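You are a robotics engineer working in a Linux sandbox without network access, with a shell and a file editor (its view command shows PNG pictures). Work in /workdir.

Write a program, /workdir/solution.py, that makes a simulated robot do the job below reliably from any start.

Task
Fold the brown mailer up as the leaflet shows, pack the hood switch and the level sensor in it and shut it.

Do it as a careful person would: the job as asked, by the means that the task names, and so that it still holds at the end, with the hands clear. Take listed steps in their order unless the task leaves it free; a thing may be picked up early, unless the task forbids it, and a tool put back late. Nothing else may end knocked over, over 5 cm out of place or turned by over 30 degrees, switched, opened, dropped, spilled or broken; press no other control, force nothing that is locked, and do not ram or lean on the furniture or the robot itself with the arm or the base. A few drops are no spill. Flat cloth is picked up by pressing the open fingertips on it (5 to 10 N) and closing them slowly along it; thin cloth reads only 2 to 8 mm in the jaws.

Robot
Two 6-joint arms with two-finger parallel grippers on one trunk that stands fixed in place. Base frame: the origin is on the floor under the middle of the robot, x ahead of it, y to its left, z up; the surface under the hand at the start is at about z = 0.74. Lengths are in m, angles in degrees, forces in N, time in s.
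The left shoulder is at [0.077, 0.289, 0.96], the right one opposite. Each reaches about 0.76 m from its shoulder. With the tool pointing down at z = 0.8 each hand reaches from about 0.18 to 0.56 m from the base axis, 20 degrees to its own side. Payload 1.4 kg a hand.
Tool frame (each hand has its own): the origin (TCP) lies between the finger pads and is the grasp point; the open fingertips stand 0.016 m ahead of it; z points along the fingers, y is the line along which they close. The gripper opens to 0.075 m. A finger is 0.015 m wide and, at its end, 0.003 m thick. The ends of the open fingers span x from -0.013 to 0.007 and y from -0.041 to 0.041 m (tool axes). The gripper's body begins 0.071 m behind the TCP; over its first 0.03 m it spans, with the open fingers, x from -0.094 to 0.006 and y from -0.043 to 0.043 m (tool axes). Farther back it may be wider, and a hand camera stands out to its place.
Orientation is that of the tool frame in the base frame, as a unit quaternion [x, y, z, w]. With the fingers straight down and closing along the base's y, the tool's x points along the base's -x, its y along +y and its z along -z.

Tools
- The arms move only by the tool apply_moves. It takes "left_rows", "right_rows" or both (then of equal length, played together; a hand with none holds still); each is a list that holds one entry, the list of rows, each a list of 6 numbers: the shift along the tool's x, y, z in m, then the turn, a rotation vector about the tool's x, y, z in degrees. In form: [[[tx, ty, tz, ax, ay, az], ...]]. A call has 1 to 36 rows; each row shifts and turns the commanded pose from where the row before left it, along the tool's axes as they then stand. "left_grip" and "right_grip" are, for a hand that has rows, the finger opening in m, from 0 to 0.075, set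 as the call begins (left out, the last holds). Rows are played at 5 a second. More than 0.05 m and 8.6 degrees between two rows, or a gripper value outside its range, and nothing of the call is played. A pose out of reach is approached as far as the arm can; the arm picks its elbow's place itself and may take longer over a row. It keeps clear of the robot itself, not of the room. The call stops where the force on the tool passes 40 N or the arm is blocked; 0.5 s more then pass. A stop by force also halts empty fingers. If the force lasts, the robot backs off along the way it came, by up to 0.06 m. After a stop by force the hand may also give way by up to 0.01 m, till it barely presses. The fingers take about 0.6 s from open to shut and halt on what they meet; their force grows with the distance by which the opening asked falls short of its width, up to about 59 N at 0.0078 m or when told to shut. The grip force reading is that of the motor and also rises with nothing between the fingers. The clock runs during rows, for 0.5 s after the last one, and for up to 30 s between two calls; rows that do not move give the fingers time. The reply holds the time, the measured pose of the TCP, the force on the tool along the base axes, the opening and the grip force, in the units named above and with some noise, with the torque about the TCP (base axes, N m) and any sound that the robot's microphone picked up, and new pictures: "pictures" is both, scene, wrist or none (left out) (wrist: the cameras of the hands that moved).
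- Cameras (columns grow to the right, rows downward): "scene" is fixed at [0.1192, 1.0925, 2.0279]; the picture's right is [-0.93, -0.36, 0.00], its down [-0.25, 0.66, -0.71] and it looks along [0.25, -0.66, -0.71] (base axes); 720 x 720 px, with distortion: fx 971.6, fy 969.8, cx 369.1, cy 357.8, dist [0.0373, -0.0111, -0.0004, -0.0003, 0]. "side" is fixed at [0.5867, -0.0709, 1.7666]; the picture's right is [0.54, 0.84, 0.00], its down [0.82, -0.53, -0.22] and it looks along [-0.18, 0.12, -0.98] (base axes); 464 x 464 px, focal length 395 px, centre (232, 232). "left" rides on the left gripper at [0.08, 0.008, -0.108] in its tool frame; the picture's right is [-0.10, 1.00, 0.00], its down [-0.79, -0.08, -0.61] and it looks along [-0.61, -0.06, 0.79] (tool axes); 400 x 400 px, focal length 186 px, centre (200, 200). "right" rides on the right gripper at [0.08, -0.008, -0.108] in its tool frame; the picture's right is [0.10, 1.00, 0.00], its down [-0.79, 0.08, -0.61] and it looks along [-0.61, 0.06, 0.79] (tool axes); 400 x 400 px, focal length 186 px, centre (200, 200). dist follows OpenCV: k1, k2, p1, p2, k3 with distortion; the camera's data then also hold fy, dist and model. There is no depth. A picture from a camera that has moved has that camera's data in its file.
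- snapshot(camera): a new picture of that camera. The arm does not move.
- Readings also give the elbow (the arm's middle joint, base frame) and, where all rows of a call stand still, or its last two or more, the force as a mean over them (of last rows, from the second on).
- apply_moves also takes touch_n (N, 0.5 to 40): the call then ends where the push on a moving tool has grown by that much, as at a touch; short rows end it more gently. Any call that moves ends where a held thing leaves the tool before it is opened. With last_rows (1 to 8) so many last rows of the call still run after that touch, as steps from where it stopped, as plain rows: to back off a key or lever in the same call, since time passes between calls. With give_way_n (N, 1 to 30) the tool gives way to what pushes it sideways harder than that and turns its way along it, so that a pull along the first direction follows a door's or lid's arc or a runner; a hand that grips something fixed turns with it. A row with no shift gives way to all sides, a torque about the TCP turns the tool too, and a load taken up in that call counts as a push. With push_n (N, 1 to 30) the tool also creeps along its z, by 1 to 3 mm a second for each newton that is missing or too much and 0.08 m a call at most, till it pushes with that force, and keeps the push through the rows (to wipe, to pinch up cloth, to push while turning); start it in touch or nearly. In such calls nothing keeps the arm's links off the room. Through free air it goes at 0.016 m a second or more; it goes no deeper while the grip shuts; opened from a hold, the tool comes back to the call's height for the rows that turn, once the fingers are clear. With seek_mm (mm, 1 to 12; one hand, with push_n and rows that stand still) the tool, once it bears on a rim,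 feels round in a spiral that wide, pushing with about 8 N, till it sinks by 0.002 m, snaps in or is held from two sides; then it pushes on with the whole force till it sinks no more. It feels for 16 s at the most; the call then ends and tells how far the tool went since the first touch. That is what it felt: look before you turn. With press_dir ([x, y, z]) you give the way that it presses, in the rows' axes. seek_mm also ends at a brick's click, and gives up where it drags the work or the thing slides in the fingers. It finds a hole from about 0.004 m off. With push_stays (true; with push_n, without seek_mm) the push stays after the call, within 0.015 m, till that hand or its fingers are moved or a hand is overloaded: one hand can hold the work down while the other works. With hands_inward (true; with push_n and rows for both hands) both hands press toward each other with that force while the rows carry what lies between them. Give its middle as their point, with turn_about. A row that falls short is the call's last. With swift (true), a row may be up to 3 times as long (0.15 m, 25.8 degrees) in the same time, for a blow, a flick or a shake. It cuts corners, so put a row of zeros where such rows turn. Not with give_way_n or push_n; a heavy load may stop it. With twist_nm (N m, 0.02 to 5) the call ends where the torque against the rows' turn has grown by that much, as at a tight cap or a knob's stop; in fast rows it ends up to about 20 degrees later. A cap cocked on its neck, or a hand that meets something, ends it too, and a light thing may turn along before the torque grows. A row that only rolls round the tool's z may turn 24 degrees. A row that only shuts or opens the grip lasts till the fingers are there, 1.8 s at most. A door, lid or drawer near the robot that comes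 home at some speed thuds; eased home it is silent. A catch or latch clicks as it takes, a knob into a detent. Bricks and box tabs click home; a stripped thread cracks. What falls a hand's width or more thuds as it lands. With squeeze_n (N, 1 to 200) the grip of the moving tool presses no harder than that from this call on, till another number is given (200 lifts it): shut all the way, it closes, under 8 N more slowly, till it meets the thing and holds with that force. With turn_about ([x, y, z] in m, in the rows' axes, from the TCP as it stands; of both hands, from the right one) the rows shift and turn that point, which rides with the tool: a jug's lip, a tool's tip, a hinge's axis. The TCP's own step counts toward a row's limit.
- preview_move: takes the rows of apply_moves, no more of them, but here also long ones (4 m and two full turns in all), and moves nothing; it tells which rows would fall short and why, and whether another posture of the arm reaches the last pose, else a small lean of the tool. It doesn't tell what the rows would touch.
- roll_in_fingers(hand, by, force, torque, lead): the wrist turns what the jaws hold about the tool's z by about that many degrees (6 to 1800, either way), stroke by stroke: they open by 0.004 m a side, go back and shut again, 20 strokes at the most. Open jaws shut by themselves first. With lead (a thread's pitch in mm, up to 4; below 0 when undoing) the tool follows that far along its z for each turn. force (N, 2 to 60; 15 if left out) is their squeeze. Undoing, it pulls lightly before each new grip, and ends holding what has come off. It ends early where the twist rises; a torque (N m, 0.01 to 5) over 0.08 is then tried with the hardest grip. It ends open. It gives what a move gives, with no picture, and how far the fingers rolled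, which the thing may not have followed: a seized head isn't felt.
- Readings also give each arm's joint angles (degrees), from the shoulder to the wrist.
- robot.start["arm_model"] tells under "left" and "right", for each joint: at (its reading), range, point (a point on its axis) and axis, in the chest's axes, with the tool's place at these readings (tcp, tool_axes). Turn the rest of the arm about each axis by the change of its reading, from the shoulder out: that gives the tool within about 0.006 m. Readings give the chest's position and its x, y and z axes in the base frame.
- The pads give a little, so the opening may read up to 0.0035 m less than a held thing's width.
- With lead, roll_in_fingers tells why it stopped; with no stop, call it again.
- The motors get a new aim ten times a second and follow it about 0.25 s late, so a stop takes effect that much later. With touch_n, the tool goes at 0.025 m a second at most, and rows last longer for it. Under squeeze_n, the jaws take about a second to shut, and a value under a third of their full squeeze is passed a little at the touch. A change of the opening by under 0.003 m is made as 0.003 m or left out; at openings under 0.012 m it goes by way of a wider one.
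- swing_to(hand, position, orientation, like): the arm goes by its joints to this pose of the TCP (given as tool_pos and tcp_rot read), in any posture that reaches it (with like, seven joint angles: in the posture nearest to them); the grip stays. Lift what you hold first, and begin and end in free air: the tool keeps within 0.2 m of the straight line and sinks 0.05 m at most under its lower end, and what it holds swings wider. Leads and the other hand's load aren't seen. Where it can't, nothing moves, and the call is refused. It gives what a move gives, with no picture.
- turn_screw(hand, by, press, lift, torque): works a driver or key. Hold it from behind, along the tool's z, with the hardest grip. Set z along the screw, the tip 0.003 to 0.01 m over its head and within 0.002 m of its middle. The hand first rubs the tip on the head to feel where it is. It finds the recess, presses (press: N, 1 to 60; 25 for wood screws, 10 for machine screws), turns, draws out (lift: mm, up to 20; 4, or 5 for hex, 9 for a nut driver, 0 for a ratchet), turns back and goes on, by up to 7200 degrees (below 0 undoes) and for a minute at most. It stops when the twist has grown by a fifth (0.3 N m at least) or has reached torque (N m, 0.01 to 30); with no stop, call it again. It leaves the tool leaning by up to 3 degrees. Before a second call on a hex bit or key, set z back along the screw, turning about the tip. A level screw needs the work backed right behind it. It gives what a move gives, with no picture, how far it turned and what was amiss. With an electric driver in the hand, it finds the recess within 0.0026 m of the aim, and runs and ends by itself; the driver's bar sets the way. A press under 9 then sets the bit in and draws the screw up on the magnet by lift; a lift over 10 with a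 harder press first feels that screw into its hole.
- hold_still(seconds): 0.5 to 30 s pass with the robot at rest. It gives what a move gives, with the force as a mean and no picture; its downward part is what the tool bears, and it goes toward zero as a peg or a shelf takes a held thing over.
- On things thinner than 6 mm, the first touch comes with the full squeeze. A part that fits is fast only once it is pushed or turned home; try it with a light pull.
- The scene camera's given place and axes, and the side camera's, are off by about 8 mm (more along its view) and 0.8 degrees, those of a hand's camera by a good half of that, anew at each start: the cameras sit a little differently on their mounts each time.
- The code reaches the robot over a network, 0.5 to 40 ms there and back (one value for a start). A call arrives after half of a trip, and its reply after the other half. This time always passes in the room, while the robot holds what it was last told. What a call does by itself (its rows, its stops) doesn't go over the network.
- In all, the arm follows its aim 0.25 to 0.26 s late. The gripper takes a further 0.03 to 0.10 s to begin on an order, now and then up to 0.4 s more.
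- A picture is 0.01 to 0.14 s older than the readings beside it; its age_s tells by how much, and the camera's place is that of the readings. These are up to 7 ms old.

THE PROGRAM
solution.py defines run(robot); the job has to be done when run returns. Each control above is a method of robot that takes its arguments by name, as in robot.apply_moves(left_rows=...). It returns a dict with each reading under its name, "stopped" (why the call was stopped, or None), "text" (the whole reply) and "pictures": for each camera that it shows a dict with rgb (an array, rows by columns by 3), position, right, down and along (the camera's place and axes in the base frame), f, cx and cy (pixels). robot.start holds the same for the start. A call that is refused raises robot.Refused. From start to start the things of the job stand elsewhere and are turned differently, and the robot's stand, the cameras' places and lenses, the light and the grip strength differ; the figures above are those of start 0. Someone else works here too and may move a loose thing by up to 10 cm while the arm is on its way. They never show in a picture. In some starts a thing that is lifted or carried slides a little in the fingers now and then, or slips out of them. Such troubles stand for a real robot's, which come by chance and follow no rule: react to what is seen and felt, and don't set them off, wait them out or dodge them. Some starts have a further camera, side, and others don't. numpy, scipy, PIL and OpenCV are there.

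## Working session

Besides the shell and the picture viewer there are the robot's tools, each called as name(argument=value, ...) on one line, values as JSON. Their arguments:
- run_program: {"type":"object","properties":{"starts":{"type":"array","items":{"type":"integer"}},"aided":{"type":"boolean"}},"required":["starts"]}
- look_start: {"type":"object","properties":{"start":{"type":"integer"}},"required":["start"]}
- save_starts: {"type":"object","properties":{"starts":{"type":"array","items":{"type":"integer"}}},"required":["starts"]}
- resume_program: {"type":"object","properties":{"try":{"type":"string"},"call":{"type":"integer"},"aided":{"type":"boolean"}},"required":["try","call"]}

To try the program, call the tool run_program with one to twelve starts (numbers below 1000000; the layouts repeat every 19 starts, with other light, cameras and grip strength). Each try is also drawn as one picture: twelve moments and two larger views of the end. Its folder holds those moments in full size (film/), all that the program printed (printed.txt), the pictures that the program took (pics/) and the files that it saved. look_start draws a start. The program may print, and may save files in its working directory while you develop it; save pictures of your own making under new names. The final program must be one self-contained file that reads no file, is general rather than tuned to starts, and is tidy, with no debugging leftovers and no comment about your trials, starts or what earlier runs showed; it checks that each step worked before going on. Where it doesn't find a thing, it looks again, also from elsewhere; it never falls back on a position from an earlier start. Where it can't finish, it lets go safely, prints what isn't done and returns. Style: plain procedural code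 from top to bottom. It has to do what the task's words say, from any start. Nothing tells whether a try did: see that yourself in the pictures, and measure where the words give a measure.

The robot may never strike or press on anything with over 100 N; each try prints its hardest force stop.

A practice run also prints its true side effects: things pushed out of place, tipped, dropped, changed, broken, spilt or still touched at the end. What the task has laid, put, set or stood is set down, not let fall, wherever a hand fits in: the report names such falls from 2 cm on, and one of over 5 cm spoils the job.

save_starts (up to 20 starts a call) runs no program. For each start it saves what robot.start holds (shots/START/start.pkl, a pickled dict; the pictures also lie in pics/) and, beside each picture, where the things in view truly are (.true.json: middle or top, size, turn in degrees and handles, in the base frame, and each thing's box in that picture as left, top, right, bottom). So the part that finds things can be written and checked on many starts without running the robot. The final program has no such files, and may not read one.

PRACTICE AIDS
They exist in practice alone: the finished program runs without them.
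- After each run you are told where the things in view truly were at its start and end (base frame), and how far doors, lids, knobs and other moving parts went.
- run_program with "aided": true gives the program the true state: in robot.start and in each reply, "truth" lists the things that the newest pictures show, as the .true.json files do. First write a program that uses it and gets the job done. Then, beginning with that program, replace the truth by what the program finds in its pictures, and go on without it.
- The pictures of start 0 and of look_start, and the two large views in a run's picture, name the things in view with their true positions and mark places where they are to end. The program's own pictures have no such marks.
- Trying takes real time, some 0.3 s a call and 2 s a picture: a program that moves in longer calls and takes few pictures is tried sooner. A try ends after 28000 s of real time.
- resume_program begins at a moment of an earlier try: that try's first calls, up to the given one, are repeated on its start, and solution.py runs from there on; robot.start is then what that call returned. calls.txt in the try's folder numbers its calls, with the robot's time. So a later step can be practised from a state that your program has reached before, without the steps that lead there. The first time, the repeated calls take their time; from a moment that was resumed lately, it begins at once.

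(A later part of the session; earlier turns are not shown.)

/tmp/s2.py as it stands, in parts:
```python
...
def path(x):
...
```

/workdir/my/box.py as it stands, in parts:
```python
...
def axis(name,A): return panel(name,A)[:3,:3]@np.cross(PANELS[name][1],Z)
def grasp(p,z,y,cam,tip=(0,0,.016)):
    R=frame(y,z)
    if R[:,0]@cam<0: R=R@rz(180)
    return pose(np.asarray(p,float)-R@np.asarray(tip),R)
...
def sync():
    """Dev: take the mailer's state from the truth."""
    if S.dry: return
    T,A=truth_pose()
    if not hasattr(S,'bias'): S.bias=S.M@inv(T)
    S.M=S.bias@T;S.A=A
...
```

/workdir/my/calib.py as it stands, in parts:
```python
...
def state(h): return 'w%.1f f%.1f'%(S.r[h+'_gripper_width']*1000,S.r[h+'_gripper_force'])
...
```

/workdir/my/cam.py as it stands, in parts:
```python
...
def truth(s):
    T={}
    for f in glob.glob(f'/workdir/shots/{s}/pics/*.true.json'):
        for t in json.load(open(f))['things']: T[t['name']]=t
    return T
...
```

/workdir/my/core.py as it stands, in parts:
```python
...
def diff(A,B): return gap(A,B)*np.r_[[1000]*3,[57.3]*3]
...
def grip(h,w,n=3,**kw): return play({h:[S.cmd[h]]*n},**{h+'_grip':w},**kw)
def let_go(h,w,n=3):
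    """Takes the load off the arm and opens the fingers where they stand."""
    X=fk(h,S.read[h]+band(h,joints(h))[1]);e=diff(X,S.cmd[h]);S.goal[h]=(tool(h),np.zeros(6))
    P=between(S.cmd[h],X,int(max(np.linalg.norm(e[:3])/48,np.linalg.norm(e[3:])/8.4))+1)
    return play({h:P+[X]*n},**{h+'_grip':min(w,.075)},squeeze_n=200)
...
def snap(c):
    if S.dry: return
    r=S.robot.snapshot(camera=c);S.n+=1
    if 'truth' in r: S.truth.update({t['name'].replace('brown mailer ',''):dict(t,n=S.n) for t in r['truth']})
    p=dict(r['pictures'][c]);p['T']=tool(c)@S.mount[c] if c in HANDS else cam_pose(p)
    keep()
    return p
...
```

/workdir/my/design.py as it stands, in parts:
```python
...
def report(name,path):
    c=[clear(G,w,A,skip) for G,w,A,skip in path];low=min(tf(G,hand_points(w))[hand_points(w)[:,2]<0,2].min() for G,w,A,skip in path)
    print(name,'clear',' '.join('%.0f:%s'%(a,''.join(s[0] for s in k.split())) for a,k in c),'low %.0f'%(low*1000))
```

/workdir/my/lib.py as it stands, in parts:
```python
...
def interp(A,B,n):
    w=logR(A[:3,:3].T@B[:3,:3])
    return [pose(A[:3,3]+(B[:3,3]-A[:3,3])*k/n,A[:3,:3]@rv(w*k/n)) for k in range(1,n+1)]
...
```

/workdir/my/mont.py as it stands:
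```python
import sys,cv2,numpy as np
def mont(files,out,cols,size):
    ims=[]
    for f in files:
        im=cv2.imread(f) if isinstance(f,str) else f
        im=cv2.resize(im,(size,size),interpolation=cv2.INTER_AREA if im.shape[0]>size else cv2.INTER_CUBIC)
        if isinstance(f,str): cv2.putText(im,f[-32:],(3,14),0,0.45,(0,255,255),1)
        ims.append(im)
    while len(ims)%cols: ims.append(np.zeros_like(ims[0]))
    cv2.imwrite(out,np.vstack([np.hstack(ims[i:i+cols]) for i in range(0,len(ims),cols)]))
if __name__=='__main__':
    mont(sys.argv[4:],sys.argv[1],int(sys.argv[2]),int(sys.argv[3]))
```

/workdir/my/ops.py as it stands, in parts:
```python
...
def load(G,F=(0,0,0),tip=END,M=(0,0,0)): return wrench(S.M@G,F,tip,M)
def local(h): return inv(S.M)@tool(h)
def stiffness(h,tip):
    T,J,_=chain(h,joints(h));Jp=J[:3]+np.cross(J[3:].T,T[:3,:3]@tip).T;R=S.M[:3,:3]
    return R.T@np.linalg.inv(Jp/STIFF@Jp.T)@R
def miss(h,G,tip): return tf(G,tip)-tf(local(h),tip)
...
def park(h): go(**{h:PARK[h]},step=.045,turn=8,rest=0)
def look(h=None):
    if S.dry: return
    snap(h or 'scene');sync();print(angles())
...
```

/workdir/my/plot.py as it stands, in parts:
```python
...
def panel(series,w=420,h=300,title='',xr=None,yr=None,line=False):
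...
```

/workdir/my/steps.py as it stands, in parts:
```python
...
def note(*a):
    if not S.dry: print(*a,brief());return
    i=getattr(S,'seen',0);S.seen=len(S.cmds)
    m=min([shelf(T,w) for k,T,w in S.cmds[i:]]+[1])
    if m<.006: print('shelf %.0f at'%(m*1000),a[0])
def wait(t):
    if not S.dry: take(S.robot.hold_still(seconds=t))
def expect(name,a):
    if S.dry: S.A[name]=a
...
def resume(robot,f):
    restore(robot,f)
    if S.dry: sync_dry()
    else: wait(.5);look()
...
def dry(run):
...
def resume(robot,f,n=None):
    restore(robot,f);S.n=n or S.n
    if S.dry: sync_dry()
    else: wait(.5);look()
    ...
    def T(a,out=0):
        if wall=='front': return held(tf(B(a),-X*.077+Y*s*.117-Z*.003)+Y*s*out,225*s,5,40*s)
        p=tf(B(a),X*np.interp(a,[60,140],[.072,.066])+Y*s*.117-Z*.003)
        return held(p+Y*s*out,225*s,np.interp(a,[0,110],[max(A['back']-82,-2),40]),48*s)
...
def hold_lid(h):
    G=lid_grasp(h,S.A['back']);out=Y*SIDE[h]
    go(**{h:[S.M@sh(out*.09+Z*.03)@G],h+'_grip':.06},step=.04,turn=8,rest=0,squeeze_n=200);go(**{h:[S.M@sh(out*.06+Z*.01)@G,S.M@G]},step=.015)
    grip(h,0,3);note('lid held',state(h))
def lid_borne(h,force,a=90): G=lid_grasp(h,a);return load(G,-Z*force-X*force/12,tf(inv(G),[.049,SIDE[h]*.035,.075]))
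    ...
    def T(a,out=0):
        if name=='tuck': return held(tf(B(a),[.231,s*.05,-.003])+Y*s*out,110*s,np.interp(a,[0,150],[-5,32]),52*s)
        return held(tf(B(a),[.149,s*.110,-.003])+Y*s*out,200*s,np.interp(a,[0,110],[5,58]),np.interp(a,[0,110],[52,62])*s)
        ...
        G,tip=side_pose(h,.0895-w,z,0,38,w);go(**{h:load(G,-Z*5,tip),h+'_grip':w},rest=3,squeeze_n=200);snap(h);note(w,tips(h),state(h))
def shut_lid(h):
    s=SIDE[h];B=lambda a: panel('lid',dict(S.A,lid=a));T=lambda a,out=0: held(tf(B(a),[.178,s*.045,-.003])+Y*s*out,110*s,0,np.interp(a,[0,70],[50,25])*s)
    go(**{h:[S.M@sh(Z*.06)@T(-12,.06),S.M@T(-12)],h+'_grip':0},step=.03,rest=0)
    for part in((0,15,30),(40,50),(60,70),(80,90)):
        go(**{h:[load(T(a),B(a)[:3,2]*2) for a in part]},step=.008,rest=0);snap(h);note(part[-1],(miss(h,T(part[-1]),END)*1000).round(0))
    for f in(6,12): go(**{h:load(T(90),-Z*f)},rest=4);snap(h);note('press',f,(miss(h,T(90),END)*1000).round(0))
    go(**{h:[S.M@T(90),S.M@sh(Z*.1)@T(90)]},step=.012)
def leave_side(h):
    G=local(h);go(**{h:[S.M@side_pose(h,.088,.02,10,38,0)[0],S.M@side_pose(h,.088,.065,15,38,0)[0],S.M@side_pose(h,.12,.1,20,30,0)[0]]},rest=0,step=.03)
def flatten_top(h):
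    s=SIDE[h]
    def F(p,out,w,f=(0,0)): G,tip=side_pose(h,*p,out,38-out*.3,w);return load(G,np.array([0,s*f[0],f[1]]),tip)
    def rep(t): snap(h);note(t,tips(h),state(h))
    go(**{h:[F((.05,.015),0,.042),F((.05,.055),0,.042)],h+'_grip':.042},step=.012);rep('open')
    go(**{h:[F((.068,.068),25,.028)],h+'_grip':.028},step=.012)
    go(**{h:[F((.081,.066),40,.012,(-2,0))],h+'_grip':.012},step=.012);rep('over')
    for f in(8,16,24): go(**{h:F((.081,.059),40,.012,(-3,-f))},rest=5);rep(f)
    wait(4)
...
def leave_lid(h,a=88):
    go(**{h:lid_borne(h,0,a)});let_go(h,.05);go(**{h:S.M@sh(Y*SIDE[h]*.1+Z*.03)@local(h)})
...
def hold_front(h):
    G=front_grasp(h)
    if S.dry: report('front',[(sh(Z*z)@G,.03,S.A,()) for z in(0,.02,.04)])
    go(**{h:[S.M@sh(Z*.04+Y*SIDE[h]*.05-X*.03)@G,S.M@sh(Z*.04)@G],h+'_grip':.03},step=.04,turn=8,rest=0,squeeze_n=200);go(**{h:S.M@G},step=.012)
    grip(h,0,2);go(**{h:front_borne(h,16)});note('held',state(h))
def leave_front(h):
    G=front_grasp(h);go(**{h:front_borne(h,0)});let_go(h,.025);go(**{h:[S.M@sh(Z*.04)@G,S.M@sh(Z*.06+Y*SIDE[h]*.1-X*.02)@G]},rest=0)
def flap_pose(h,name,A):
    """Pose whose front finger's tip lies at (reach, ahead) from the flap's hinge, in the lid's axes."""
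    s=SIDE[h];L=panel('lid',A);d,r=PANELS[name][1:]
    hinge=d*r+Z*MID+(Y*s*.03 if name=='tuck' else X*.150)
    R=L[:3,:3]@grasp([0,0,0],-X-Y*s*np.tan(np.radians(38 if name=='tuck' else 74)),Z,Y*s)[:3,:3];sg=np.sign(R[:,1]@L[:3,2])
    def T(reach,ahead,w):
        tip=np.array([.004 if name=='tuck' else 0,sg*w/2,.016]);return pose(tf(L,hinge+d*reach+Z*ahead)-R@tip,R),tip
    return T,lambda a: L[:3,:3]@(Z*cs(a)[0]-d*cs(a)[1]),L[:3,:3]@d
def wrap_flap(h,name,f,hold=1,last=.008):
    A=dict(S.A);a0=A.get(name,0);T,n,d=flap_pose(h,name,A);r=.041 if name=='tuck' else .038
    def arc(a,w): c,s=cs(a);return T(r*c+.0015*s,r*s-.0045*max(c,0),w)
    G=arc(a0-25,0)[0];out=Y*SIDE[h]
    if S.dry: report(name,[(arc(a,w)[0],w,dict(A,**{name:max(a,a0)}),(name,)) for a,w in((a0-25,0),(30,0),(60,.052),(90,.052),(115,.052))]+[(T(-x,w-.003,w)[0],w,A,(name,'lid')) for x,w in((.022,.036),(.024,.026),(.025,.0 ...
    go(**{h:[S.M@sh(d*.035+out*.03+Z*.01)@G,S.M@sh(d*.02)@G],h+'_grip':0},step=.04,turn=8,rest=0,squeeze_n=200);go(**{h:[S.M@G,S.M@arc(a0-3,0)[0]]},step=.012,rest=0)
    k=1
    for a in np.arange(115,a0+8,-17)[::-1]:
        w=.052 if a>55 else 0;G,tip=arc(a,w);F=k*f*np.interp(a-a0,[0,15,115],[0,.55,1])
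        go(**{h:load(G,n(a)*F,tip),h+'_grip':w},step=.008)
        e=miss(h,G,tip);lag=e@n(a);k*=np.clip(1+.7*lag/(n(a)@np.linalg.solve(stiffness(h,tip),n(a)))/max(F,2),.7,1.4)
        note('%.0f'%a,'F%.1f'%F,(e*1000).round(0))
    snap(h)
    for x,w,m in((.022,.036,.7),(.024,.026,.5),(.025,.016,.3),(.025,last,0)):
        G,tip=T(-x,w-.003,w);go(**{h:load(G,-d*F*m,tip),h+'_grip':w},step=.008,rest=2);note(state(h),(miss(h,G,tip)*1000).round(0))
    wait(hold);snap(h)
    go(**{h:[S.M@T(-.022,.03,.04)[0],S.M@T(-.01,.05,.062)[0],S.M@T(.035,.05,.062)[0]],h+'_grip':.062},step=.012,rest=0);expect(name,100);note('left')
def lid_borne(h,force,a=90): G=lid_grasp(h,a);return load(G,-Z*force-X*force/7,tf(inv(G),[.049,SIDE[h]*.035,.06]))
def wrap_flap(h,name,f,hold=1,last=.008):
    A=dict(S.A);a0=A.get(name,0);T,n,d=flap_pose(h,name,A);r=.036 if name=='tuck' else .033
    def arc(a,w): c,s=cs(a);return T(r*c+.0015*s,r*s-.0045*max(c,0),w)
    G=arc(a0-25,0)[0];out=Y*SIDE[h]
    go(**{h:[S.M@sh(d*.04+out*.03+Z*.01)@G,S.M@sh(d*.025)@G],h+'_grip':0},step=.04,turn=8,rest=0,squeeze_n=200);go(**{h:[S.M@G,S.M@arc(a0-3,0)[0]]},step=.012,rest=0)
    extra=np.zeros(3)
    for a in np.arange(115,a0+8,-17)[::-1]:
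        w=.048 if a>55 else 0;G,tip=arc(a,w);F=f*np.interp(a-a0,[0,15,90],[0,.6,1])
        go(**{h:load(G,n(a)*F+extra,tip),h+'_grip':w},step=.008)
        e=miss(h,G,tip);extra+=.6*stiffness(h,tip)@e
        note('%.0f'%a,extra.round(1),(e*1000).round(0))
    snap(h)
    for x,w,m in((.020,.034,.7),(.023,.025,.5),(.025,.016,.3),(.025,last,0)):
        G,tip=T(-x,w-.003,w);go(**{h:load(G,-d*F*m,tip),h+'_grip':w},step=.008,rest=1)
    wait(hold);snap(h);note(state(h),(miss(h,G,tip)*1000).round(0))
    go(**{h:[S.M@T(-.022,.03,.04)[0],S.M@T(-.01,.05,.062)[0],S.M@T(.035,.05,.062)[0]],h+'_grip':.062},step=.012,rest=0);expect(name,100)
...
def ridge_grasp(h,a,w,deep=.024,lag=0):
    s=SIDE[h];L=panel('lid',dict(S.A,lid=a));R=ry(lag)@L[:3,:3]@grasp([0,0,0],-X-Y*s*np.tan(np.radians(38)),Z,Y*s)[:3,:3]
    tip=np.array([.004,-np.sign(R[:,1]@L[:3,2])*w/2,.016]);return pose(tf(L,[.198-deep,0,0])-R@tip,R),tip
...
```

resume_program(try="069_start13", call=382, aided=true)

```text
start 13: the program ran to its end; ended at 613 s after 39 calls; force stops 0; side effects: none; picture: runs/071_start13/film.png
truly, at the start (base frame, m): brown mailer middle [0.34, -0.037, 0.741], turned -93.0 degrees; hood switch middle [0.396, 0.359, 0.748], turned -58.0 degrees; brown mailer inside top [0.344, -0.037, 0.743], turned -93.0 degrees; level sensor middle [0.442, -0.24, 0.748], turned -94.0 degrees; brown mailer right wall top middle [0.332, -0.184, 0.741], turned to -0.0 degrees (shut 90.0, open 0.0); brown mailer right outer wall middle [0.334, -0.153, 0.741], turned to -0.0 degrees (shut 90.0, open 0.0); brown mailer right inner wall middle [0.331, -0.214, 0.741], turned to -0.0 degrees (shut 90.0, open 0.0); brown mailer right back ear middle [0.409, -0.147, 0.741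], turned to 0.0 degrees (shut 90.0, open 0.0); brown mailer right front ear middle [0.259, -0.139, 0.741], turned to -0.0 degrees (shut 90.0, open 0.0); brown mailer right lid wing middle [0.486, -0.142, 0.741], turned to 0.0 degrees (shut 90.0, open 0.0); brown mailer back wall middle [0.417, -0.041, 0.741], turned to -0.0 degrees (shut 90.0, open 0.0); brown mailer left front ear middle [0.271, 0.073, 0.741], turned to -0.0 degrees (shut 90.0, open 0.0); brown mailer front wall middle [0.264, -0.033, 0.741], turned to 0.0 degrees (shut 90.0, open 0.0); brown mailer left outer wall middle [0.346, 0.079, 0.741], turned to -0.0 degrees (shut 90.0, open 0.0); brown mailer left wall top middle [0.348, 0.11, 0.741], turned to -0.0 degrees (shut 90.0, open 0.0); brown mailer left inner wall middle [0.349, 0.139, 0.741], turned to -0.0 degrees (shut 90.0, open 0.0)
truly, at the end (base frame, m): brown mailer middle [0.372, 0.014, 0.741], turned -89.0 degrees; hood switch middle [0.379, 0.056, 0.751], turned 0.0 degrees; brown mailer inside top [0.376, 0.014, 0.743], turned -89.0 degrees; level sensor middle [0.295, -0.502, 0.748], turned -94.0 degrees; brown mailer tuck flap middle [0.333, 0.013, 0.826], turned to 103.1 degrees (shut 90.0, open 0.0); brown mailer lid middle [0.38, 0.014, 0.823], turned to 55.3 degrees (shut 90.0, open 0.0); brown mailer left lid wing middle [0.368, 0.089, 0.806], turned to 93.8 degrees (shut 90.0, open 0.0); brown mailer right lid wing middle [0.37, -0.062, 0.806], turned to 95.4 degrees (shut 90.0, open 0.0); brown mailer left wall top middle [0.371, 0.099, 0.797], turned to 80.7 degrees (shut 90.0, open 0.0); brown mailer front wall middle [0.323, 0.013, 0.769], turned to 89.5 degrees (shut 90.0, open 0.0); brown mailer right wall top middle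 [0.373, -0.072, 0.797], turned to 81.0 degrees (shut 90.0, open 0.0); brown mailer left inner wall middle [0.371, 0.095, 0.771], turned to 98.4 degrees (shut 90.0, open 0.0); brown mailer back wall middle [0.42, 0.014, 0.769], turned to 91.0 degrees (shut 90.0, open 0.0); brown mailer left outer wall middle [0.371, 0.102, 0.769], turned to 89.6 degrees (shut 90.0, open 0.0); brown mailer right inner wall middle [0.373, -0.068, 0.771], turned to 98.2 degrees (shut 90.0, open 0.0); brown mailer right outer wall middle [0.373, -0.075, 0.769], turned to 89.6 degrees (shut 90.0, open 0.0)
truly, parts that move: brown mailer right wall top turns from 90 (shut) to 0 (open) degrees: -0 at the start, -0 to 81 on the way, 81 at the end; brown mailer right outer wall turns from 90 (shut) to 0 (open) degrees: -0 at the start, -0 to 89.6 on the way, 89.6 at the end; brown mailer right inner wall turns from 90 (shut) to 0 (open) degrees: -0 at the start, -0 to 98.2 on the way, 98.2 at the end; brown mailer right back ear turns from 90 (shut) to 0 (open) degrees: 0 at the start, 0 to 89.4 on the way, 89.4 at the end; brown mailer right front ear turns from 90 (shut) to 0 (open) degrees: -0 at the start, -0 to 89.4 on the way, 89.4 at the end; brown mailer right lid wing turns from 90 (shut) to 0 (open) degrees: 0 at the start, 0 to 95.4 on the way, 95.4 at the end; brown mailer back wall turns from 90 (shut) to 0 (open) degrees: -0 at the start, -0 to 91.4 on the way, 91 at the end; brown mailer left front ear turns from 90 (shut) to 0 (open) degrees: -0 at the start, -0 to 89.4 on the way, 89.4 at the end
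#384 M[381, 12, 741],-86.0,t0 F=90 B=90 lfe=89? rfe=89? lbe=90? rbe=89 lo=90? lt=81 li=98 ro=90 rt=81 ri=98 lid=-1 lw=94 rw=95 tuck=99
-0.8 [2. 1. 0.] w5.8 f6.3 [0.381, 0.01, 0.741] 0 F=90 lid=1 lw=94 rw=95 tuck=172
20 [5. 2. 2.] w5.8 f6.1 [0.381, 0.01, 0.741] 0 F=90 lid=22 lw=94 rw=95 tuck=172
40 [12.  0.  8.] w6.5 f10.0 [0.376, 0.012, 0.741] 0 F=90 lid=46 lw=94 rw=95 tuck=172
52 [13.  0. 10.] w6.8 f12.9 [0.376, 0.012, 0.741] 0 F=90 lid=59 lw=94 rw=95 tuck=171
57 [ 1. -2.  1.] w16.6 f3.5 [0.379, 0.014, 0.741] 0 F=90 lid=55 lw=94 rw=95 tuck=151
62 [ 1. -1. -1.] w22.3 f2.9 [0.377, 0.013, 0.741] 0 F=90 lid=60 lw=94 rw=95 tuck=138
72 [ 2. -1.  3.] w26.3 f1.5 [0.376, 0.012, 0.741] 0 F=90 lid=73 lw=94 rw=95 tuck=126
76 [ 0. -2.  0.] w45.4 f0.9 [0.374, 0.013, 0.741] 0 F=90 lid=74 lw=94 rw=95 tuck=103
84 [-0. -2.  1.] w45.4 f0.9 [0.37, 0.013, 0.741] 0 F=90 lid=84 lw=94 rw=95 tuck=103
90 [ 5. -1.  1.] w45.0 f0.1 [0.408, 0.013, 0.741] 0 F=90 lid=92 lw=94 rw=95 tuck=103
90 [ 5. -2.  2.] w45.0 f0.0 [0.408, 0.013, 0.741] 0 F=90 lid=92 lw=94 rw=95 tuck=103
90 [ 5. -2.  2.] w45.0 f0.0 [0.408, 0.013, 0.741] 0 F=90 lid=92 lw=94 rw=95 tuck=103
90 [ 6. -2.  3.] w45.0 f0.1 [0.408, 0.013, 0.741] 0 F=90 lid=92 lw=94 rw=95 tuck=103
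#419 M[372, 14, 741],-89.0,t0 F=90 B=91 lfe=89? rfe=89? lbe=90? rbe=89? lo=90 lt=81 li=98 ro=90 rt=81 ri=98 lid=55 lw=94 rw=95 tuck=103
#421 M[372, 14, 741],-89.0,t0 F=90 B=91 lfe=89? rfe=89? lbe=90? rbe=89? lo=90 lt=81 li=98 ro=90 rt=81 ri=98 lid=55 lw=94 rw=95 tuck=103
```

```bash
cd /workdir; python - <<'EOF'
s=open('my/steps.py').read()
i=s.rfind('def wrap_flap')
s=s[:i]+s[i:].replace("for x,w,m in((.020,.034,.7),(.023,.025,.5),(.025,.016,.3),(.025,last,0)):","for x,w,m in((.020,.034,.7),(.023,.025,.5),(.025,.016,.3),(.025,last,0))[:0 if name=='tuck' else 4]:",1).replace("go(**{h:[S.M@T(-.022,.03,.04)[0],S.M@T(-.01,.05,.062)[0],S.M@T(.035,.05,.062)[0]],h+'_grip':.062},step=.012,rest=0);expect(name,100)",
"""if name=='tuck': go(**{h:[S.M@arc(90,.048)[0],S.M@arc(60,.048)[0],S.M@T(.06,.02,.048)[0]]},step=.012,rest=0);expect(name,65);return
    go(**{h:[S.M@T(-.022,.03,.04)[0],S.M@T(-.01,.05,.062)[0],S.M@T(.035,.05,.062)[0]],h+'_grip':.062},step=.012,rest=0);expect(name,92)""",1)
s+='''
def shut_lid(h):
    s=SIDE[h];a0=S.A['lid'];t0=S.A['tuck'];T,n,d=flap_pose(h,'tuck',S.A);c=sh(-Y*s*.03)
    def rep(a,G,tip): snap(h);note(a,(miss(h,G,tip)*1000).round(0),state(h),S.truth['brown mailer']['centre'])
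    def arc(a,w=.048): co,si=cs(a);G,tip=T(.034*co+.0015*si,.034*si-.0045*max(co,0),w);return c@G,tip
    G=arc(t0-12)[0]
    go(**{h:[S.M@sh(Y*s*.05+Z*.04)@G,S.M@sh(Z*.025)@G],h+'_grip':.048},step=.04,turn=8,rest=0,squeeze_n=200)
    go(**{h:[S.M@G]+[load(arc(a)[0],-Z*3*(a-t0)/(112-t0),arc(a)[1]) for a in np.linspace(t0,112,5)]},step=.008);rep(112,*arc(112))
    def P(a,w,lag,f,g=0): G,tip=ridge_grasp(h,a,w,.018,lag);return load(G,-Z*f-X*g,tip*[1,min(1,a/30-1),1])
    go(**{h:P(a0+2,.032,0,4.5),h+'_grip':.032},rest=2);rep(a0,*ridge_grasp(h,a0+2,.032,.018))
    for part in((6,10,15,20),(28,35,40),(48,55),(62,70)):
        go(**{h:[P(a,.032,max(0,a-35),np.interp(a,[0,20,40],[4.5,3.2,2.3]),np.interp(a,[0,20],[1,0])) for a in part]},step=.008);rep(part[-1],*ridge_grasp(h,part[-1],.032,.018,max(0,part[-1]-35)))
    for a,w,lag,f in((74,.042,50,3),(82,.042,72,3.5),(90,.042,90,4),(90,.042,90,8),(90,.042,90,14)):
        go(**{h:P(a,w,lag,f),h+'_grip':w},rest=2,step=.006);rep(a,*ridge_grasp(h,a,w,.018,lag))
    wait(5)
    G=P(88,.042,88,0)[0];go(**{h:[G,sh(Z*.01)@G,sh(Z*.1)@G]},step=.012)
'''
open('my/steps.py','w').write(s)
EOF
cat > solution.py <<'EOF'
import sys; sys.path.insert(0,'/workdir/my')
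from steps import *
def run(robot):
    resume(robot,'067_start13/st/277.pkl');h='left';o='right';S.hide='B lt li lfe lbe lo rfe rbe ro rt ri'.split();S.clicks=0
    hold_lid(o);go(right=lid_borne(o,12,91));snap(o);sync()
    wrap_flap(h,'tuck',4.5,.5);snap(h);sync()
    wrap_flap(h,'left wing',2.2,.5,.011);snap(h);sync();park(h)
    leave_lid(o,90);snap(o);sync()
    hold_front(h);snap(o);sync()
    wrap_flap(o,'right wing',2.2,.5,.011);snap(o);sync();park(o)
    leave_front(h);look(h)
    shut_lid(h);look(h);wait(5);look()
if __name__=='__main__':
    dry(run)
EOF
python solution.py
```

```text
front clear 3:lt 7:lw 8:lw low 40
left margins [127.  70.  36.  18.  14.  12.] shelf 57
right margins [136.  67.  52.  19.  14.   8.] shelf 89
hands 70 (row 43/336) wrists 339
```

resume_program(try="067_start13", call=277, aided=true)

```text
start 13: the program ran to its end; ended at 563 s after 101 calls; force stops 0; side effects: none; picture: runs/072_start13/film.png
truly, at the start (base frame, m): brown mailer middle [0.34, -0.037, 0.741], turned -93.0 degrees; hood switch middle [0.396, 0.359, 0.748], turned -58.0 degrees; brown mailer inside top [0.344, -0.037, 0.743], turned -93.0 degrees; level sensor middle [0.442, -0.24, 0.748], turned -94.0 degrees; brown mailer right wall top middle [0.332, -0.184, 0.741], turned to -0.0 degrees (shut 90.0, open 0.0); brown mailer right outer wall middle [0.334, -0.153, 0.741], turned to -0.0 degrees (shut 90.0, open 0.0); brown mailer right inner wall middle [0.331, -0.214, 0.741], turned to -0.0 degrees (shut 90.0, open 0.0); brown mailer right back ear middle [0.409, -0.147, 0.741], turned to 0.0 degrees (shut 90.0, open 0.0); brown mailer right front ear middle [0.259, -0.139, 0.741], turned to -0.0 degrees (shut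 90.0, open 0.0); brown mailer right lid wing middle [0.486, -0.142, 0.741], turned to 0.0 degrees (shut 90.0, open 0.0); brown mailer back wall middle [0.417, -0.041, 0.741], turned to -0.0 degrees (shut 90.0, open 0.0); brown mailer left front ear middle [0.271, 0.073, 0.741], turned to -0.0 degrees (shut 90.0, open 0.0); brown mailer front wall middle [0.264, -0.033, 0.741], turned to 0.0 degrees (shut 90.0, open 0.0); brown mailer left outer wall middle [0.346, 0.079, 0.741], turned to -0.0 degrees (shut 90.0, open 0.0); brown mailer left wall top middle [0.348, 0.11, 0.741], turned to -0.0 degrees (shut 90.0, open 0.0); brown mailer left inner wall middle [0.349, 0.139, 0.741], turned to -0.0 degrees (shut 90.0, open 0.0)
truly, at the end (base frame, m): brown mailer middle [0.232, -0.004, 0.741], turned -77.0 degrees; hood switch middle [0.205, 0.03, 0.751], turned 13.0 degrees; brown mailer inside top [0.236, -0.004, 0.743], turned -77.0 degrees; level sensor middle [0.295, -0.502, 0.748], turned -94.0 degrees; brown mailer tuck flap middle [0.264, 0.003, 0.914], turned to 7.6 degrees (shut 90.0, open 0.0); brown mailer lid middle [0.274, 0.005, 0.844], turned to 5.1 degrees (shut 90.0, open 0.0); brown mailer left lid wing middle [0.273, 0.091, 0.846], turned to -68.1 degrees (shut 90.0, open 0.0); brown mailer right lid wing middle [0.29, -0.09, 0.843], turned to 16.7 degrees (shut 90.0, open 0.0); brown mailer back wall middle [0.28, 0.006, 0.769], turned to 91.1 degrees (shut 90.0, open 0.0); brown mailer left wall top middle [0.214, 0.079, 0.797], turned to 80.8 degrees (shut 90.0, open 0.0); brown mailer right wall top middle [0.251, -0.088, 0.797], turned to 80.9 degrees (shut 90.0, open 0.0); brown mailer right back ear middle [0.278, -0.081, 0.767], turned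 to 89.4 degrees (shut 90.0, open 0.0); brown mailer left inner wall middle [0.214, 0.075, 0.771], turned to 98.4 degrees (shut 90.0, open 0.0); brown mailer right inner wall middle [0.25, -0.084, 0.771], turned to 98.2 degrees (shut 90.0, open 0.0); brown mailer left outer wall middle [0.213, 0.082, 0.769], turned to 89.6 degrees (shut 90.0, open 0.0); brown mailer right outer wall middle [0.252, -0.091, 0.769], turned to 89.6 degrees (shut 90.0, open 0.0)
truly, parts that move: brown mailer right wall top turns from 90 (shut) to 0 (open) degrees: -0 at the start, -0 to 80.9 on the way, 80.9 at the end; brown mailer right outer wall turns from 90 (shut) to 0 (open) degrees: -0 at the start, -0 to 89.6 on the way, 89.6 at the end; brown mailer right inner wall turns from 90 (shut) to 0 (open) degrees: -0 at the start, -0 to 98.3 on the way, 98.2 at the end; brown mailer right back ear turns from 90 (shut) to 0 (open) degrees: 0 at the start, 0 to 89.4 on the way, 89.4 at the end; brown mailer right front ear turns from 90 (shut) to 0 (open) degrees: -0 at the start, -0 to -0 on the way, -0 at the end; brown mailer right lid wing turns from 90 (shut) to 0 (open) degrees: 0 at the start, -1.4 to 37.5 on the way, 16.7 at the end; brown mailer back wall turns from 90 (shut) to 0 (open) degrees: -0 at the start, -0 to 91.4 on the way, 91.1 at the end; brown mailer left front ear turns from 90 (shut) to 0 (open) degrees: -0 at the start, -0 to -0 on the way, -0 at the end
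 f0.0 [-17.   3. -14.] 0 F=89 lid=3 lw=-11 rw=6 tuck=20
13 [ 1.8 -0.4  0.2] [17.  1.  6.] 0 F=89 lid=1 lw=-17 rw=3 tuck=8
30 [2.  0.4 0.8] [5. 2. 3.] 0 F=89 lid=1 lw=-17 rw=2 tuck=8
47 [2.  0.9 0.9] [ 1.  2. -1.] 0 F=89 lid=0 lw=-17 rw=2 tuck=8
64 [2.1 0.4 0.6] [ 0. -1. -1.] 0 F=89 lw=-41 tuck=8
81 [ 2.  -1.6  0.1] [-5. -5.  1.] 0 F=89 lw=-50 tuck=8
98 [ 1.  -2.4  0.7] [-11.  -5.   4.] 0 F=90 lw=-82 rw=-1 tuck=8
115 [-0.1 -1.9  1.3] [-10.  -1.   1.] 0 F=90 lw=-127 tuck=8
SLIP 311 stopped in row 3 (left hand): the 
w14.4 f31.6 [-13.  -9.  -2.] 0 F=90 lw=-140 rw=2 tuck=8
held w2.5 f54.3 0 F=89 lid=-1 lw=-82 rw=1 tuck=8
13 [-0.   0.1  0.3] [0. 2. 3.] 1 F=90 lid=2 lw=-82 rw=8 tuck=8
30 [-0.   0.6  0.2] [-1.  2.  0.] 2 F=91 lid=3 lw=-82 rw=12 tuck=8
47 [-0.6  0.8  0.2] [-5.  2. -1.] 2 F=91 lid=5 lw=-82 rw=16 tuck=8
64 [-0.2  2.  -0.4] [ 0.  3. -1.] 2 F=91 lid=7 lw=-82 rw=36 tuck=8
81 [-0.9  2.9 -0.6] [-8.  5.  0.] 2 F=91 lid=10 lw=-82 rw=38 tuck=8
98 [-1.8  4.7 -0.8] [-12.   9.   1.] 2 F=91 lid=10 lw=-82 rw=38 tuck=8
115 [-2.7  6.7 -1.1] [-13.  10.   1.] 1 F=91 lid=11 lw=-82 rw=34 tuck=8
w11.2 f0.1 [-7.  4. -0.] 0 F=91 lid=4 lw=-82 rw=19 tuck=8
#350 M[380, 11, 741],-90.0,t0 F=90 B=91 lfe=89? rfe=89? lbe=90? rbe=89? lo=90 lt=81 li=98 ro=90 rt=81 ri=98 lid=4 lw=-82 rw=17 tuck=8
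112 [ 8. -6. 14.] w47.5 f0.1 [0.334, 0.015, 0.742] 1 F=90 lid=7 lw=-82 rw=17 tuck=8
4.4 [ 14. -10.  21.] w32.4 f0.0 [0.32, 0.01, 0.741] 0 F=90 lid=7 lw=-82 rw=17 tuck=8
20 [14. -9. 18.] w32.4 f0.0 [0.314, 0.01, 0.753] 13 F=90 lid=7 lw=-82 rw=17 tuck=8
40 [11. -8. 15.] w32.4 f0.1 [0.305, 0.009, 0.77] 37 F=90 lid=6 lw=-82 rw=17 tuck=8
55 [ 2. -3.  4.] w32.4 f0.0 [0.295, 0.007, 0.771] 38 F=90 lid=7 lw=-81 rw=17 tuck=8
70 [-4.  2. -6.] w32.0 f0.0 [0.278, -0.001, 0.766] 31 F=90 lid=12 lw=-72 rw=17 tuck=8
74 [ 12. -10.  15.] w42.1 f0.0 [0.256, 0.003, 0.767] 32 F=90 lid=6 lw=-68 rw=17 tuck=8
82 [ 14. -14.  16.] w42.1 f0.1 [0.253, 0.004, 0.756] 18 F=90 lid=5 lw=-68 rw=17 tuck=8
90 [ 10. -11.  14.] w42.1 f0.1 [0.232, -0.004, 0.741] 0 F=90 lid=5 lw=-68 rw=17 tuck=8
90 [ 11. -11.  14.] w42.1 f0.0 [0.232, -0.004, 0.741] 0 F=90 lid=5 lw=-68 rw=17 tuck=8
90 [  8. -16.  16.] w42.1 f0.1 [0.232, -0.004, 0.741] 0 F=90 lid=5 lw=-68 rw=17 tuck=8
#376 M[232, -4, 741],-77.0,t0 F=90 B=91 lfe=89? rfe=89? lbe=89? rbe=89? lo=90 lt=81 li=98 ro=90 rt=81 ri=98 lid=5 lw=-68 rw=17 tuck=8
#378 M[232, -4, 741],-77.0,t0 F=90? B=91 lfe=89? rfe=89? lbe=89? rbe=89 lo=90 lt=81 li=98 ro=90 rt=81 ri=98 lid=5 lw=-68 rw=17 tuck=8
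```

```bash
cd /workdir; head -12 runs/072_start13/printed.txt | cut -c1-150; ls runs/072_start13/pics/*.png | head -12; cd runs/072_start13/pics; python /workdir/my/mont.py /workdir/my/a.png 4 320 $(ls *.png | sed -n '3,10p')
```

```text
#279 M[407, 15, 741],-87.0,t0 F=89 B=91 lfe=89? rfe=89? lbe=90? rbe=89? lo=90 lt=81 li=98 ro=90 rt=81 ri=98 lid=-1 lw=-11 rw=-1
lid held w2.2 f54.0 0 F=89 lw=-11 rw=-1
13 [-0.1  0.6  1.1] [1. 1. 5.] 0 F=89 lid=1 lw=-11 rw=1 tuck=9
30 [-0.6  1.1  1.9] [-4.  1.  2.] 0 F=89 lid=2 lw=-11 rw=2 tuck=10
47 [-1.5  1.2  1.9] [-10.   1.  -3.] 0 F=89 lid=2 lw=-11 rw=2 tuck=11
64 [-2.2  0.8  1.1] [-11.  -0.  -5.] 0 F=89 lid=2 lw=-11 rw=6 tuck=13
81 [-3.   0.  -0.7] [-15.   1. -13.] 0 F=89 lid=2 lw=-11 rw=6 tuck=15
98 [-4.4  0.2 -1.1] [-20.   3.  -8.] 0 F=89 lid=3 lw=-11 rw=6 tuck=19
115 [-5.3 -0.3 -3. ] [-17.   3. -14.] 0 F=89 lid=3 lw=-11 rw=6 tuck=20
w47.5 f0.0 [-17.   3. -14.] 0 F=89 lid=3 lw=-11 rw=6 tuck=20
13 [ 1.8 -0.4  0.2] [17.  1.  6.] 0 F=89 lid=1 lw=-17 rw=3 tuck=8
30 [2.  0.4 0.8] [5. 2. 3.] 0 F=89 lid=1 lw=-17 rw=2 tuck=8
runs/072_start13/pics/329_left.png
runs/072_start13/pics/331_scene.png
runs/072_start13/pics/336_right.png
runs/072_start13/pics/347_left.png
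runs/072_start13/pics/349_left.png
runs/072_start13/pics/351_left.png
runs/072_start13/pics/361_left.png
runs/072_start13/pics/368_left.png
runs/072_start13/pics/371_left.png
runs/072_start13/pics/376_right.png
runs/072_start13/pics/381_right.png
runs/072_start13/pics/392_right.png
```

View /workdir/my/a.png

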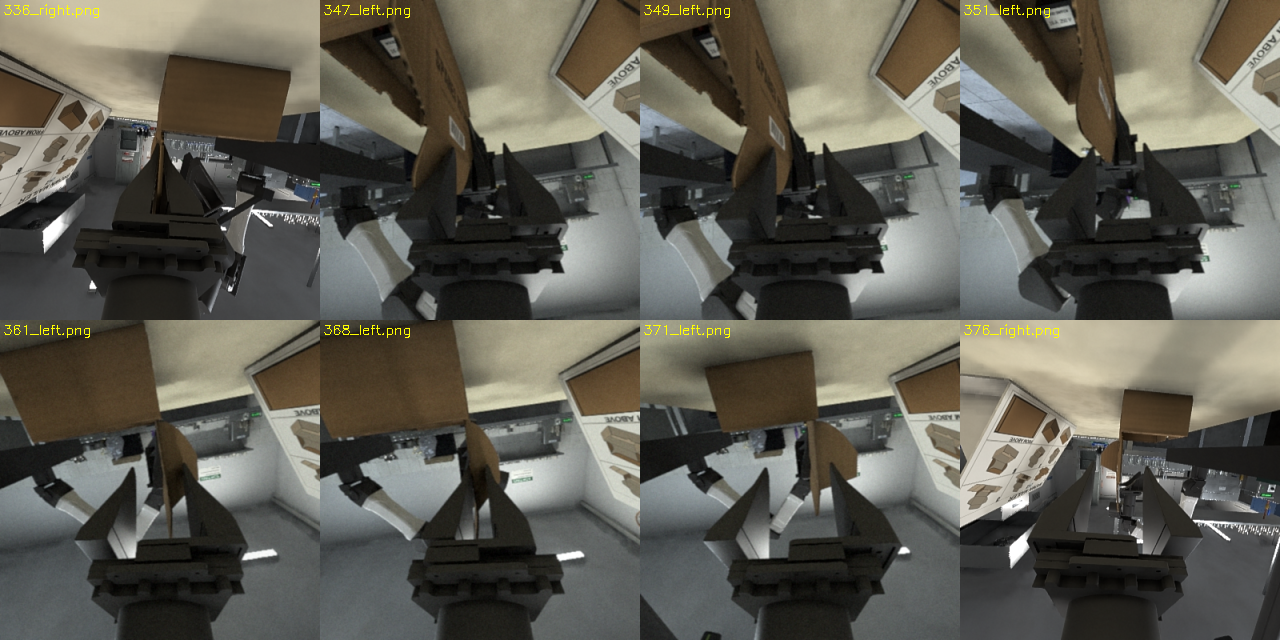

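```bash
cd /workdir; cat >> my/steps.py <<'EOF'
def crack(h,name,top=55):
    s=SIDE[h];A=dict(S.A);a0=A.get(name,0);tuck=name=='tuck'
    G=grasp([.214,s*.025,MID] if tuck else [.150,s*.094,MID],-X-Y*s*np.tan(np.radians(38 if tuck else 55)),Z,Y*s)
    T=lambda a: panel(name,dict(A,**{name:a}))@G;k=axis(name,A)*(.18 if tuck else .1)
    if S.dry: report(name,[(T(a),w,dict(A,**{name:a}),(name,)) for a,w in((a0,.04),(top,0),(top*.6,.025))])
    go(**{h:[S.M@sh(Y*s*.04)@T(a0)@sh(-Z*.07),S.M@T(a0)@sh(-Z*.055)],h+'_grip':.04},step=.04,turn=8,rest=0,squeeze_n=200);go(**{h:S.M@T(a0)},step=.015)
    grip(h,0,2);note(name,state(h))
    go(**{h:[load(T(a),M=k) for a in np.linspace(a0,top,10)[1:]]},turn=8);note('bent',diff(local(h),T(top)).round(0))
    go(**{h:[S.M@T(a) for a in np.linspace(top,top*.55,4)[1:]]},turn=8,rest=0)
    let_go(h,.025,1);go(**{h:S.M@T(top*.55)@sh(-Z*.06)},rest=0);expect(name,26)
def wrap_flap(h,name,f,hold=1,last=.008):
    A=dict(S.A);a0=A.get(name,0);T,n,d=flap_pose(h,name,A);r=.038 if name=='tuck' else .034
    def arc(a,w,r=r): c,s=cs(a);return T(r*c+.0015*s,r*s-.0045*max(c,0),w)
    go(**{h:[S.M@arc(a0,0,.07)[0],S.M@arc(a0-18,0,.066)[0]],h+'_grip':0},step=.04,turn=8,rest=0,squeeze_n=200);go(**{h:[S.M@arc(a0-22,0)[0],S.M@arc(a0-3,0)[0]]},step=.012,rest=0)
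    extra=np.zeros(3)
    for a in np.arange(118,a0+10,-18)[::-1]:
        w=.048 if a>55 else 0;G,tip=arc(a,w);F=f*np.interp(a,[35,60],[0,1])
        go(**{h:load(G,n(a)*F+extra,tip),h+'_grip':w},step=.008)
        e=miss(h,G,tip);extra+=.6*stiffness(h,tip)@e
        note('%.0f'%a,(e*1000).round(0))
    if name=='tuck': go(**{h:[S.M@arc(90,.048)[0],S.M@arc(60,.048)[0],S.M@T(.06,.02,.048)[0],S.M@sh(Y*SIDE[h]*.13)@T(.06,.02,.048)[0]]},step=.02,rest=0);expect(name,65);return
    for x,w,m in((.020,.034,.7),(.023,.025,.5),(.025,.016,.3),(.025,last,0)):
        G,tip=T(-x,w-.003,w);go(**{h:load(G,-d*F*m,tip),h+'_grip':w},step=.008,rest=1)
    wait(hold);snap(h);note(state(h),(miss(h,G,tip)*1000).round(0))
    go(**{h:[S.M@T(-.022,.03,.04)[0],S.M@T(-.01,.05,.062)[0],S.M@T(.035,.05,.062)[0]],h+'_grip':.062},step=.012,rest=0);expect(name,92)
def see(h): snap(h);sync()
EOF
cat > solution.py <<'EOF'
import sys; sys.path.insert(0,'/workdir/my')
from steps import *
def run(robot):
    resume(robot,'067_start13/st/277.pkl');h='left';o='right';S.hide='F B lt li lfe lbe lo rfe rbe ro rt ri'.split();S.clicks=0
    hold_lid(o);go(right=lid_borne(o,12,91));see(o)
    crack(h,'tuck');see(h);wrap_flap(h,'tuck',4);see(h)
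    crack(h,'left wing');see(h);wrap_flap(h,'left wing',2.2,.5,.011);see(h);park(h)
    leave_lid(o,90);see(o)
    hold_front(h);see(o)
    crack(o,'right wing');see(o);wrap_flap(o,'right wing',2.2,.5,.011);see(o);park(o)
    leave_front(h);look(h)
    if min(S.A['left wing'],S.A['right wing'])>80: shut_lid(h);look(h);wait(5);look()
if __name__=='__main__':
    dry(run)
EOF
python solution.py
```

```text
tuck clear 19:l 8:l 11:l low 157
left wing clear 17:l 7:t 11:l low 84
front clear 3:lt 7:lw 8:lw low 40
right wing clear 18:l 7:t 11:l low 84
left margins [127.  73.  36.   7.  14.   8.] shelf 57
right margins [136.  75.  40.  23.  14.  21.] shelf 89
hands 65 (row 33/422) wrists 343
```

resume_program(try="067_start13", call=277, aided=true)

```text
start 13: the program ran to its end; ended at 545 s after 85 calls; force stops 0; side effects: none; picture: runs/073_start13/film.png
truly, at the start (base frame, m): brown mailer middle [0.34, -0.037, 0.741], turned -93.0 degrees; hood switch middle [0.396, 0.359, 0.748], turned -58.0 degrees; brown mailer inside top [0.344, -0.037, 0.743], turned -93.0 degrees; level sensor middle [0.442, -0.24, 0.748], turned -94.0 degrees; brown mailer right wall top middle [0.332, -0.184, 0.741], turned to -0.0 degrees (shut 90.0, open 0.0); brown mailer right outer wall middle [0.334, -0.153, 0.741], turned to -0.0 degrees (shut 90.0, open 0.0); brown mailer right inner wall middle [0.331, -0.214, 0.741], turned to -0.0 degrees (shut 90.0, open 0.0); brown mailer right back ear middle [0.409, -0.147, 0.741], turned to 0.0 degrees (shut 90.0, open 0.0); brown mailer right front ear middle [0.259, -0.139, 0.741], turned to -0.0 degrees (shut 90.0, open 0.0); brown mailer right lid wing middle [0.486, -0.142, 0.741], turned to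 0.0 degrees (shut 90.0, open 0.0); brown mailer back wall middle [0.417, -0.041, 0.741], turned to -0.0 degrees (shut 90.0, open 0.0); brown mailer left front ear middle [0.271, 0.073, 0.741], turned to -0.0 degrees (shut 90.0, open 0.0); brown mailer front wall middle [0.264, -0.033, 0.741], turned to 0.0 degrees (shut 90.0, open 0.0); brown mailer left outer wall middle [0.346, 0.079, 0.741], turned to -0.0 degrees (shut 90.0, open 0.0); brown mailer left wall top middle [0.348, 0.11, 0.741], turned to -0.0 degrees (shut 90.0, open 0.0); brown mailer left inner wall middle [0.349, 0.139, 0.741], turned to -0.0 degrees (shut 90.0, open 0.0)
truly, at the end (base frame, m): brown mailer middle [0.38, 0.013, 0.741], turned -84.0 degrees; hood switch middle [0.379, 0.052, 0.751], turned 5.0 degrees; brown mailer inside top [0.384, 0.013, 0.743], turned -84.0 degrees; level sensor middle [0.295, -0.502, 0.748], turned -94.0 degrees; brown mailer left wall top middle [0.371, 0.097, 0.797], turned to 80.8 degrees (shut 90.0, open 0.0); brown mailer left outer wall middle [0.37, 0.1, 0.769], turned to 89.6 degrees (shut 90.0, open 0.0); brown mailer left lid wing middle [0.412, 0.112, 0.844], turned to 19.2 degrees (shut 90.0, open 0.0); brown mailer front wall middle [0.332, 0.007, 0.769], turned to 90.3 degrees (shut 90.0, open 0.0); brown mailer tuck flap middle [0.408, 0.016, 0.901], turned to 65.3 degrees (shut 90.0, open 0.0); brown mailer lid middle [0.429, 0.018, 0.844], turned to -0.3 degrees (shut 90.0, open 0.0); brown mailer back wall middle [0.429, 0.018, 0.769], turned to 90.0 degrees (shut 90.0, open 0.0); brown mailer right lid wing middle [0.418, -0.061, 0.844], turned to 89.4 degrees (shut 90.0, open 0.0); brown mailer right wall top middle [0.39, -0.072,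 0.797], turned to 80.9 degrees (shut 90.0, open 0.0); brown mailer right inner wall middle [0.39, -0.068, 0.771], turned to 98.3 degrees (shut 90.0, open 0.0); brown mailer right outer wall middle [0.39, -0.075, 0.769], turned to 89.6 degrees (shut 90.0, open 0.0); mailer leaflet middle [0.7, 0.161, 0.873], turned -87.0 degrees
truly, parts that move: brown mailer right wall top turns from 90 (shut) to 0 (open) degrees: -0 at the start, -0 to 80.9 on the way, 80.9 at the end; brown mailer right outer wall turns from 90 (shut) to 0 (open) degrees: -0 at the start, -0 to 89.6 on the way, 89.6 at the end; brown mailer right inner wall turns from 90 (shut) to 0 (open) degrees: -0 at the start, -0 to 98.3 on the way, 98.3 at the end; brown mailer right back ear turns from 90 (shut) to 0 (open) degrees: 0 at the start, 0 to 0 on the way, 0 at the end; brown mailer right front ear turns from 90 (shut) to 0 (open) degrees: -0 at the start, -0 to 89.4 on the way, 89.4 at the end; brown mailer right lid wing turns from 90 (shut) to 0 (open) degrees: 0 at the start, -1.4 to 162 on the way, 89.4 at the end; brown mailer back wall turns from 90 (shut) to 0 (open) degrees: -0 at the start, -0 to 91.3 on the way, 90 at the end; brown mailer left front ear turns from 90 (shut) to 0 (open) degrees: -0 at the start, -0 to -0 on the way, -0 at the end
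#279 M[407, 15, 741],-87.0,t0 F=89 B=91 lfe=89? rfe=89? lbe=90? rbe=89? lo=90 lt=81 li=98 ro=90 rt=81 ri=98 lid=-1 lw=-11 rw=-1
lid held w2.2 f54.0 0 lw=-11 rw=-1
tuck w2.2 f53.9 0 lw=-11 tuck=-1
bent [ 1.  2. -5.  1.  1.  2.] 0 lid=1 lw=-11 tuck=52
46 [-6.  2.  0.] 0 lid=1 lw=-11 rw=0 tuck=39
64 [11.  4.  5.] 0 lid=1 lw=-11 rw=3 tuck=76
82 [ 6.  3. -1.] 0 lid=1 lw=-11 rw=3 tuck=83
100 [3. 2. 3.] 0 lid=1 lw=-11 rw=2 tuck=104
118 [-3. -6.  5.] 0 lid=1 lw=-11 rw=2 tuck=128
left wing w2.2 f53.8 0 lid=0 lw=-12 rw=2 tuck=66
bent [-4. -2. -3.  1.  1. -0.] 0 lw=52 rw=4 tuck=66
46 [ 6. -2.  5.] 0 lw=52 rw=3 tuck=66
64 [10.  5.  1.] 0 lw=26 rw=3 tuck=66
82 [-1.  1. -0.] 0 lw=26 rw=2 tuck=66
100 [-5.  1. -0.] 0 lw=26 rw=2 tuck=66
118 [-4. -0. -3.] 0 lw=26 rw=2 tuck=66
w10.8 f0.5 [ 1. -3.  3.] 0 lw=14 rw=3 tuck=66
held w2.5 f54.4 0 lid=-1 lw=19 rw=1 tuck=66
right wing w2.2 f54.4 0 lid=-1 lw=19 rw=1 tuck=66
bent [ 1. -1. -0. -0. -0. -0.] 0 lid=-1 lw=19 rw=54 tuck=66
46 [-2.  0.  2.] 0 lid=2 lw=19 rw=41 tuck=66
64 [ 1. -1. -0.] 0 lw=19 rw=68 tuck=65
82 [1. 0. 1.] 0 lid=2 lw=19 rw=85 tuck=65
100 [-2.  0.  0.] 0 lid=1 lw=19 rw=105 tuck=65
118 [-2.  3. -0.] 0 lw=19 rw=122 tuck=65
w11.5 f0.7 [ 0.  1. -1.] 0 lid=-2 lw=19 rw=162 tuck=65
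#362 M[380, 13, 741],-84.0,t0 F=90 B=90 lfe=89? rfe=89? lbe=90? rbe=89? lo=90 lt=81 li=98 ro=90 rt=81 ri=98 lw=19 rw=89 tuck=65
```

```bash
cd /workdir; python - <<'EOF'
s=open('my/steps.py').read()
i=s.rfind('def wrap_flap')
t=s[i:].replace("[S.M@arc(a0,0,.07)[0],S.M@arc(a0-18,0,.066)[0]],h+'_grip':0}","[S.M@arc(a0,.046,.07)[0],S.M@arc(a0-18,.046,.066)[0]],h+'_grip':.046}").replace("[S.M@arc(a0-22,0)[0],S.M@arc(a0-3,0)[0]]","[S.M@arc(a0-22,.046)[0],S.M@arc(a0-3,.046)[0]]").replace("w=.048 if a>55 else 0","w=.046")
open('my/steps.py','w').write(s[:i]+t)
EOF
cat > solution.py <<'EOF'
import sys; sys.path.insert(0,'/workdir/my')
from steps import *
def run(robot):
    resume(robot,'073_start13/st/362.pkl');h='left';o='right';S.hide='B lt li lfe lbe lo rfe rbe ro rt ri'.split();S.clicks=0
    park(h);hold_front(o);see(h)
    wrap_flap(h,'left wing',2.2,.5,.011);see(h);park(h)
    leave_front(o);look(o);park(o)
    if min(S.A['left wing'],S.A['right wing'])>80: shut_lid(h);look(h);wait(5);look()
if __name__=='__main__':
    dry(run)
EOF
python solution.py
```

```text
front clear 3:rt 7:rw 9:rw low 40
left margins [121.  81.  31.  24.  14.  39.] shelf 49
right margins [136.  86.  39.  24.  43.  37.] shelf 54
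hands 95 (row 73/231) wrists 419
```

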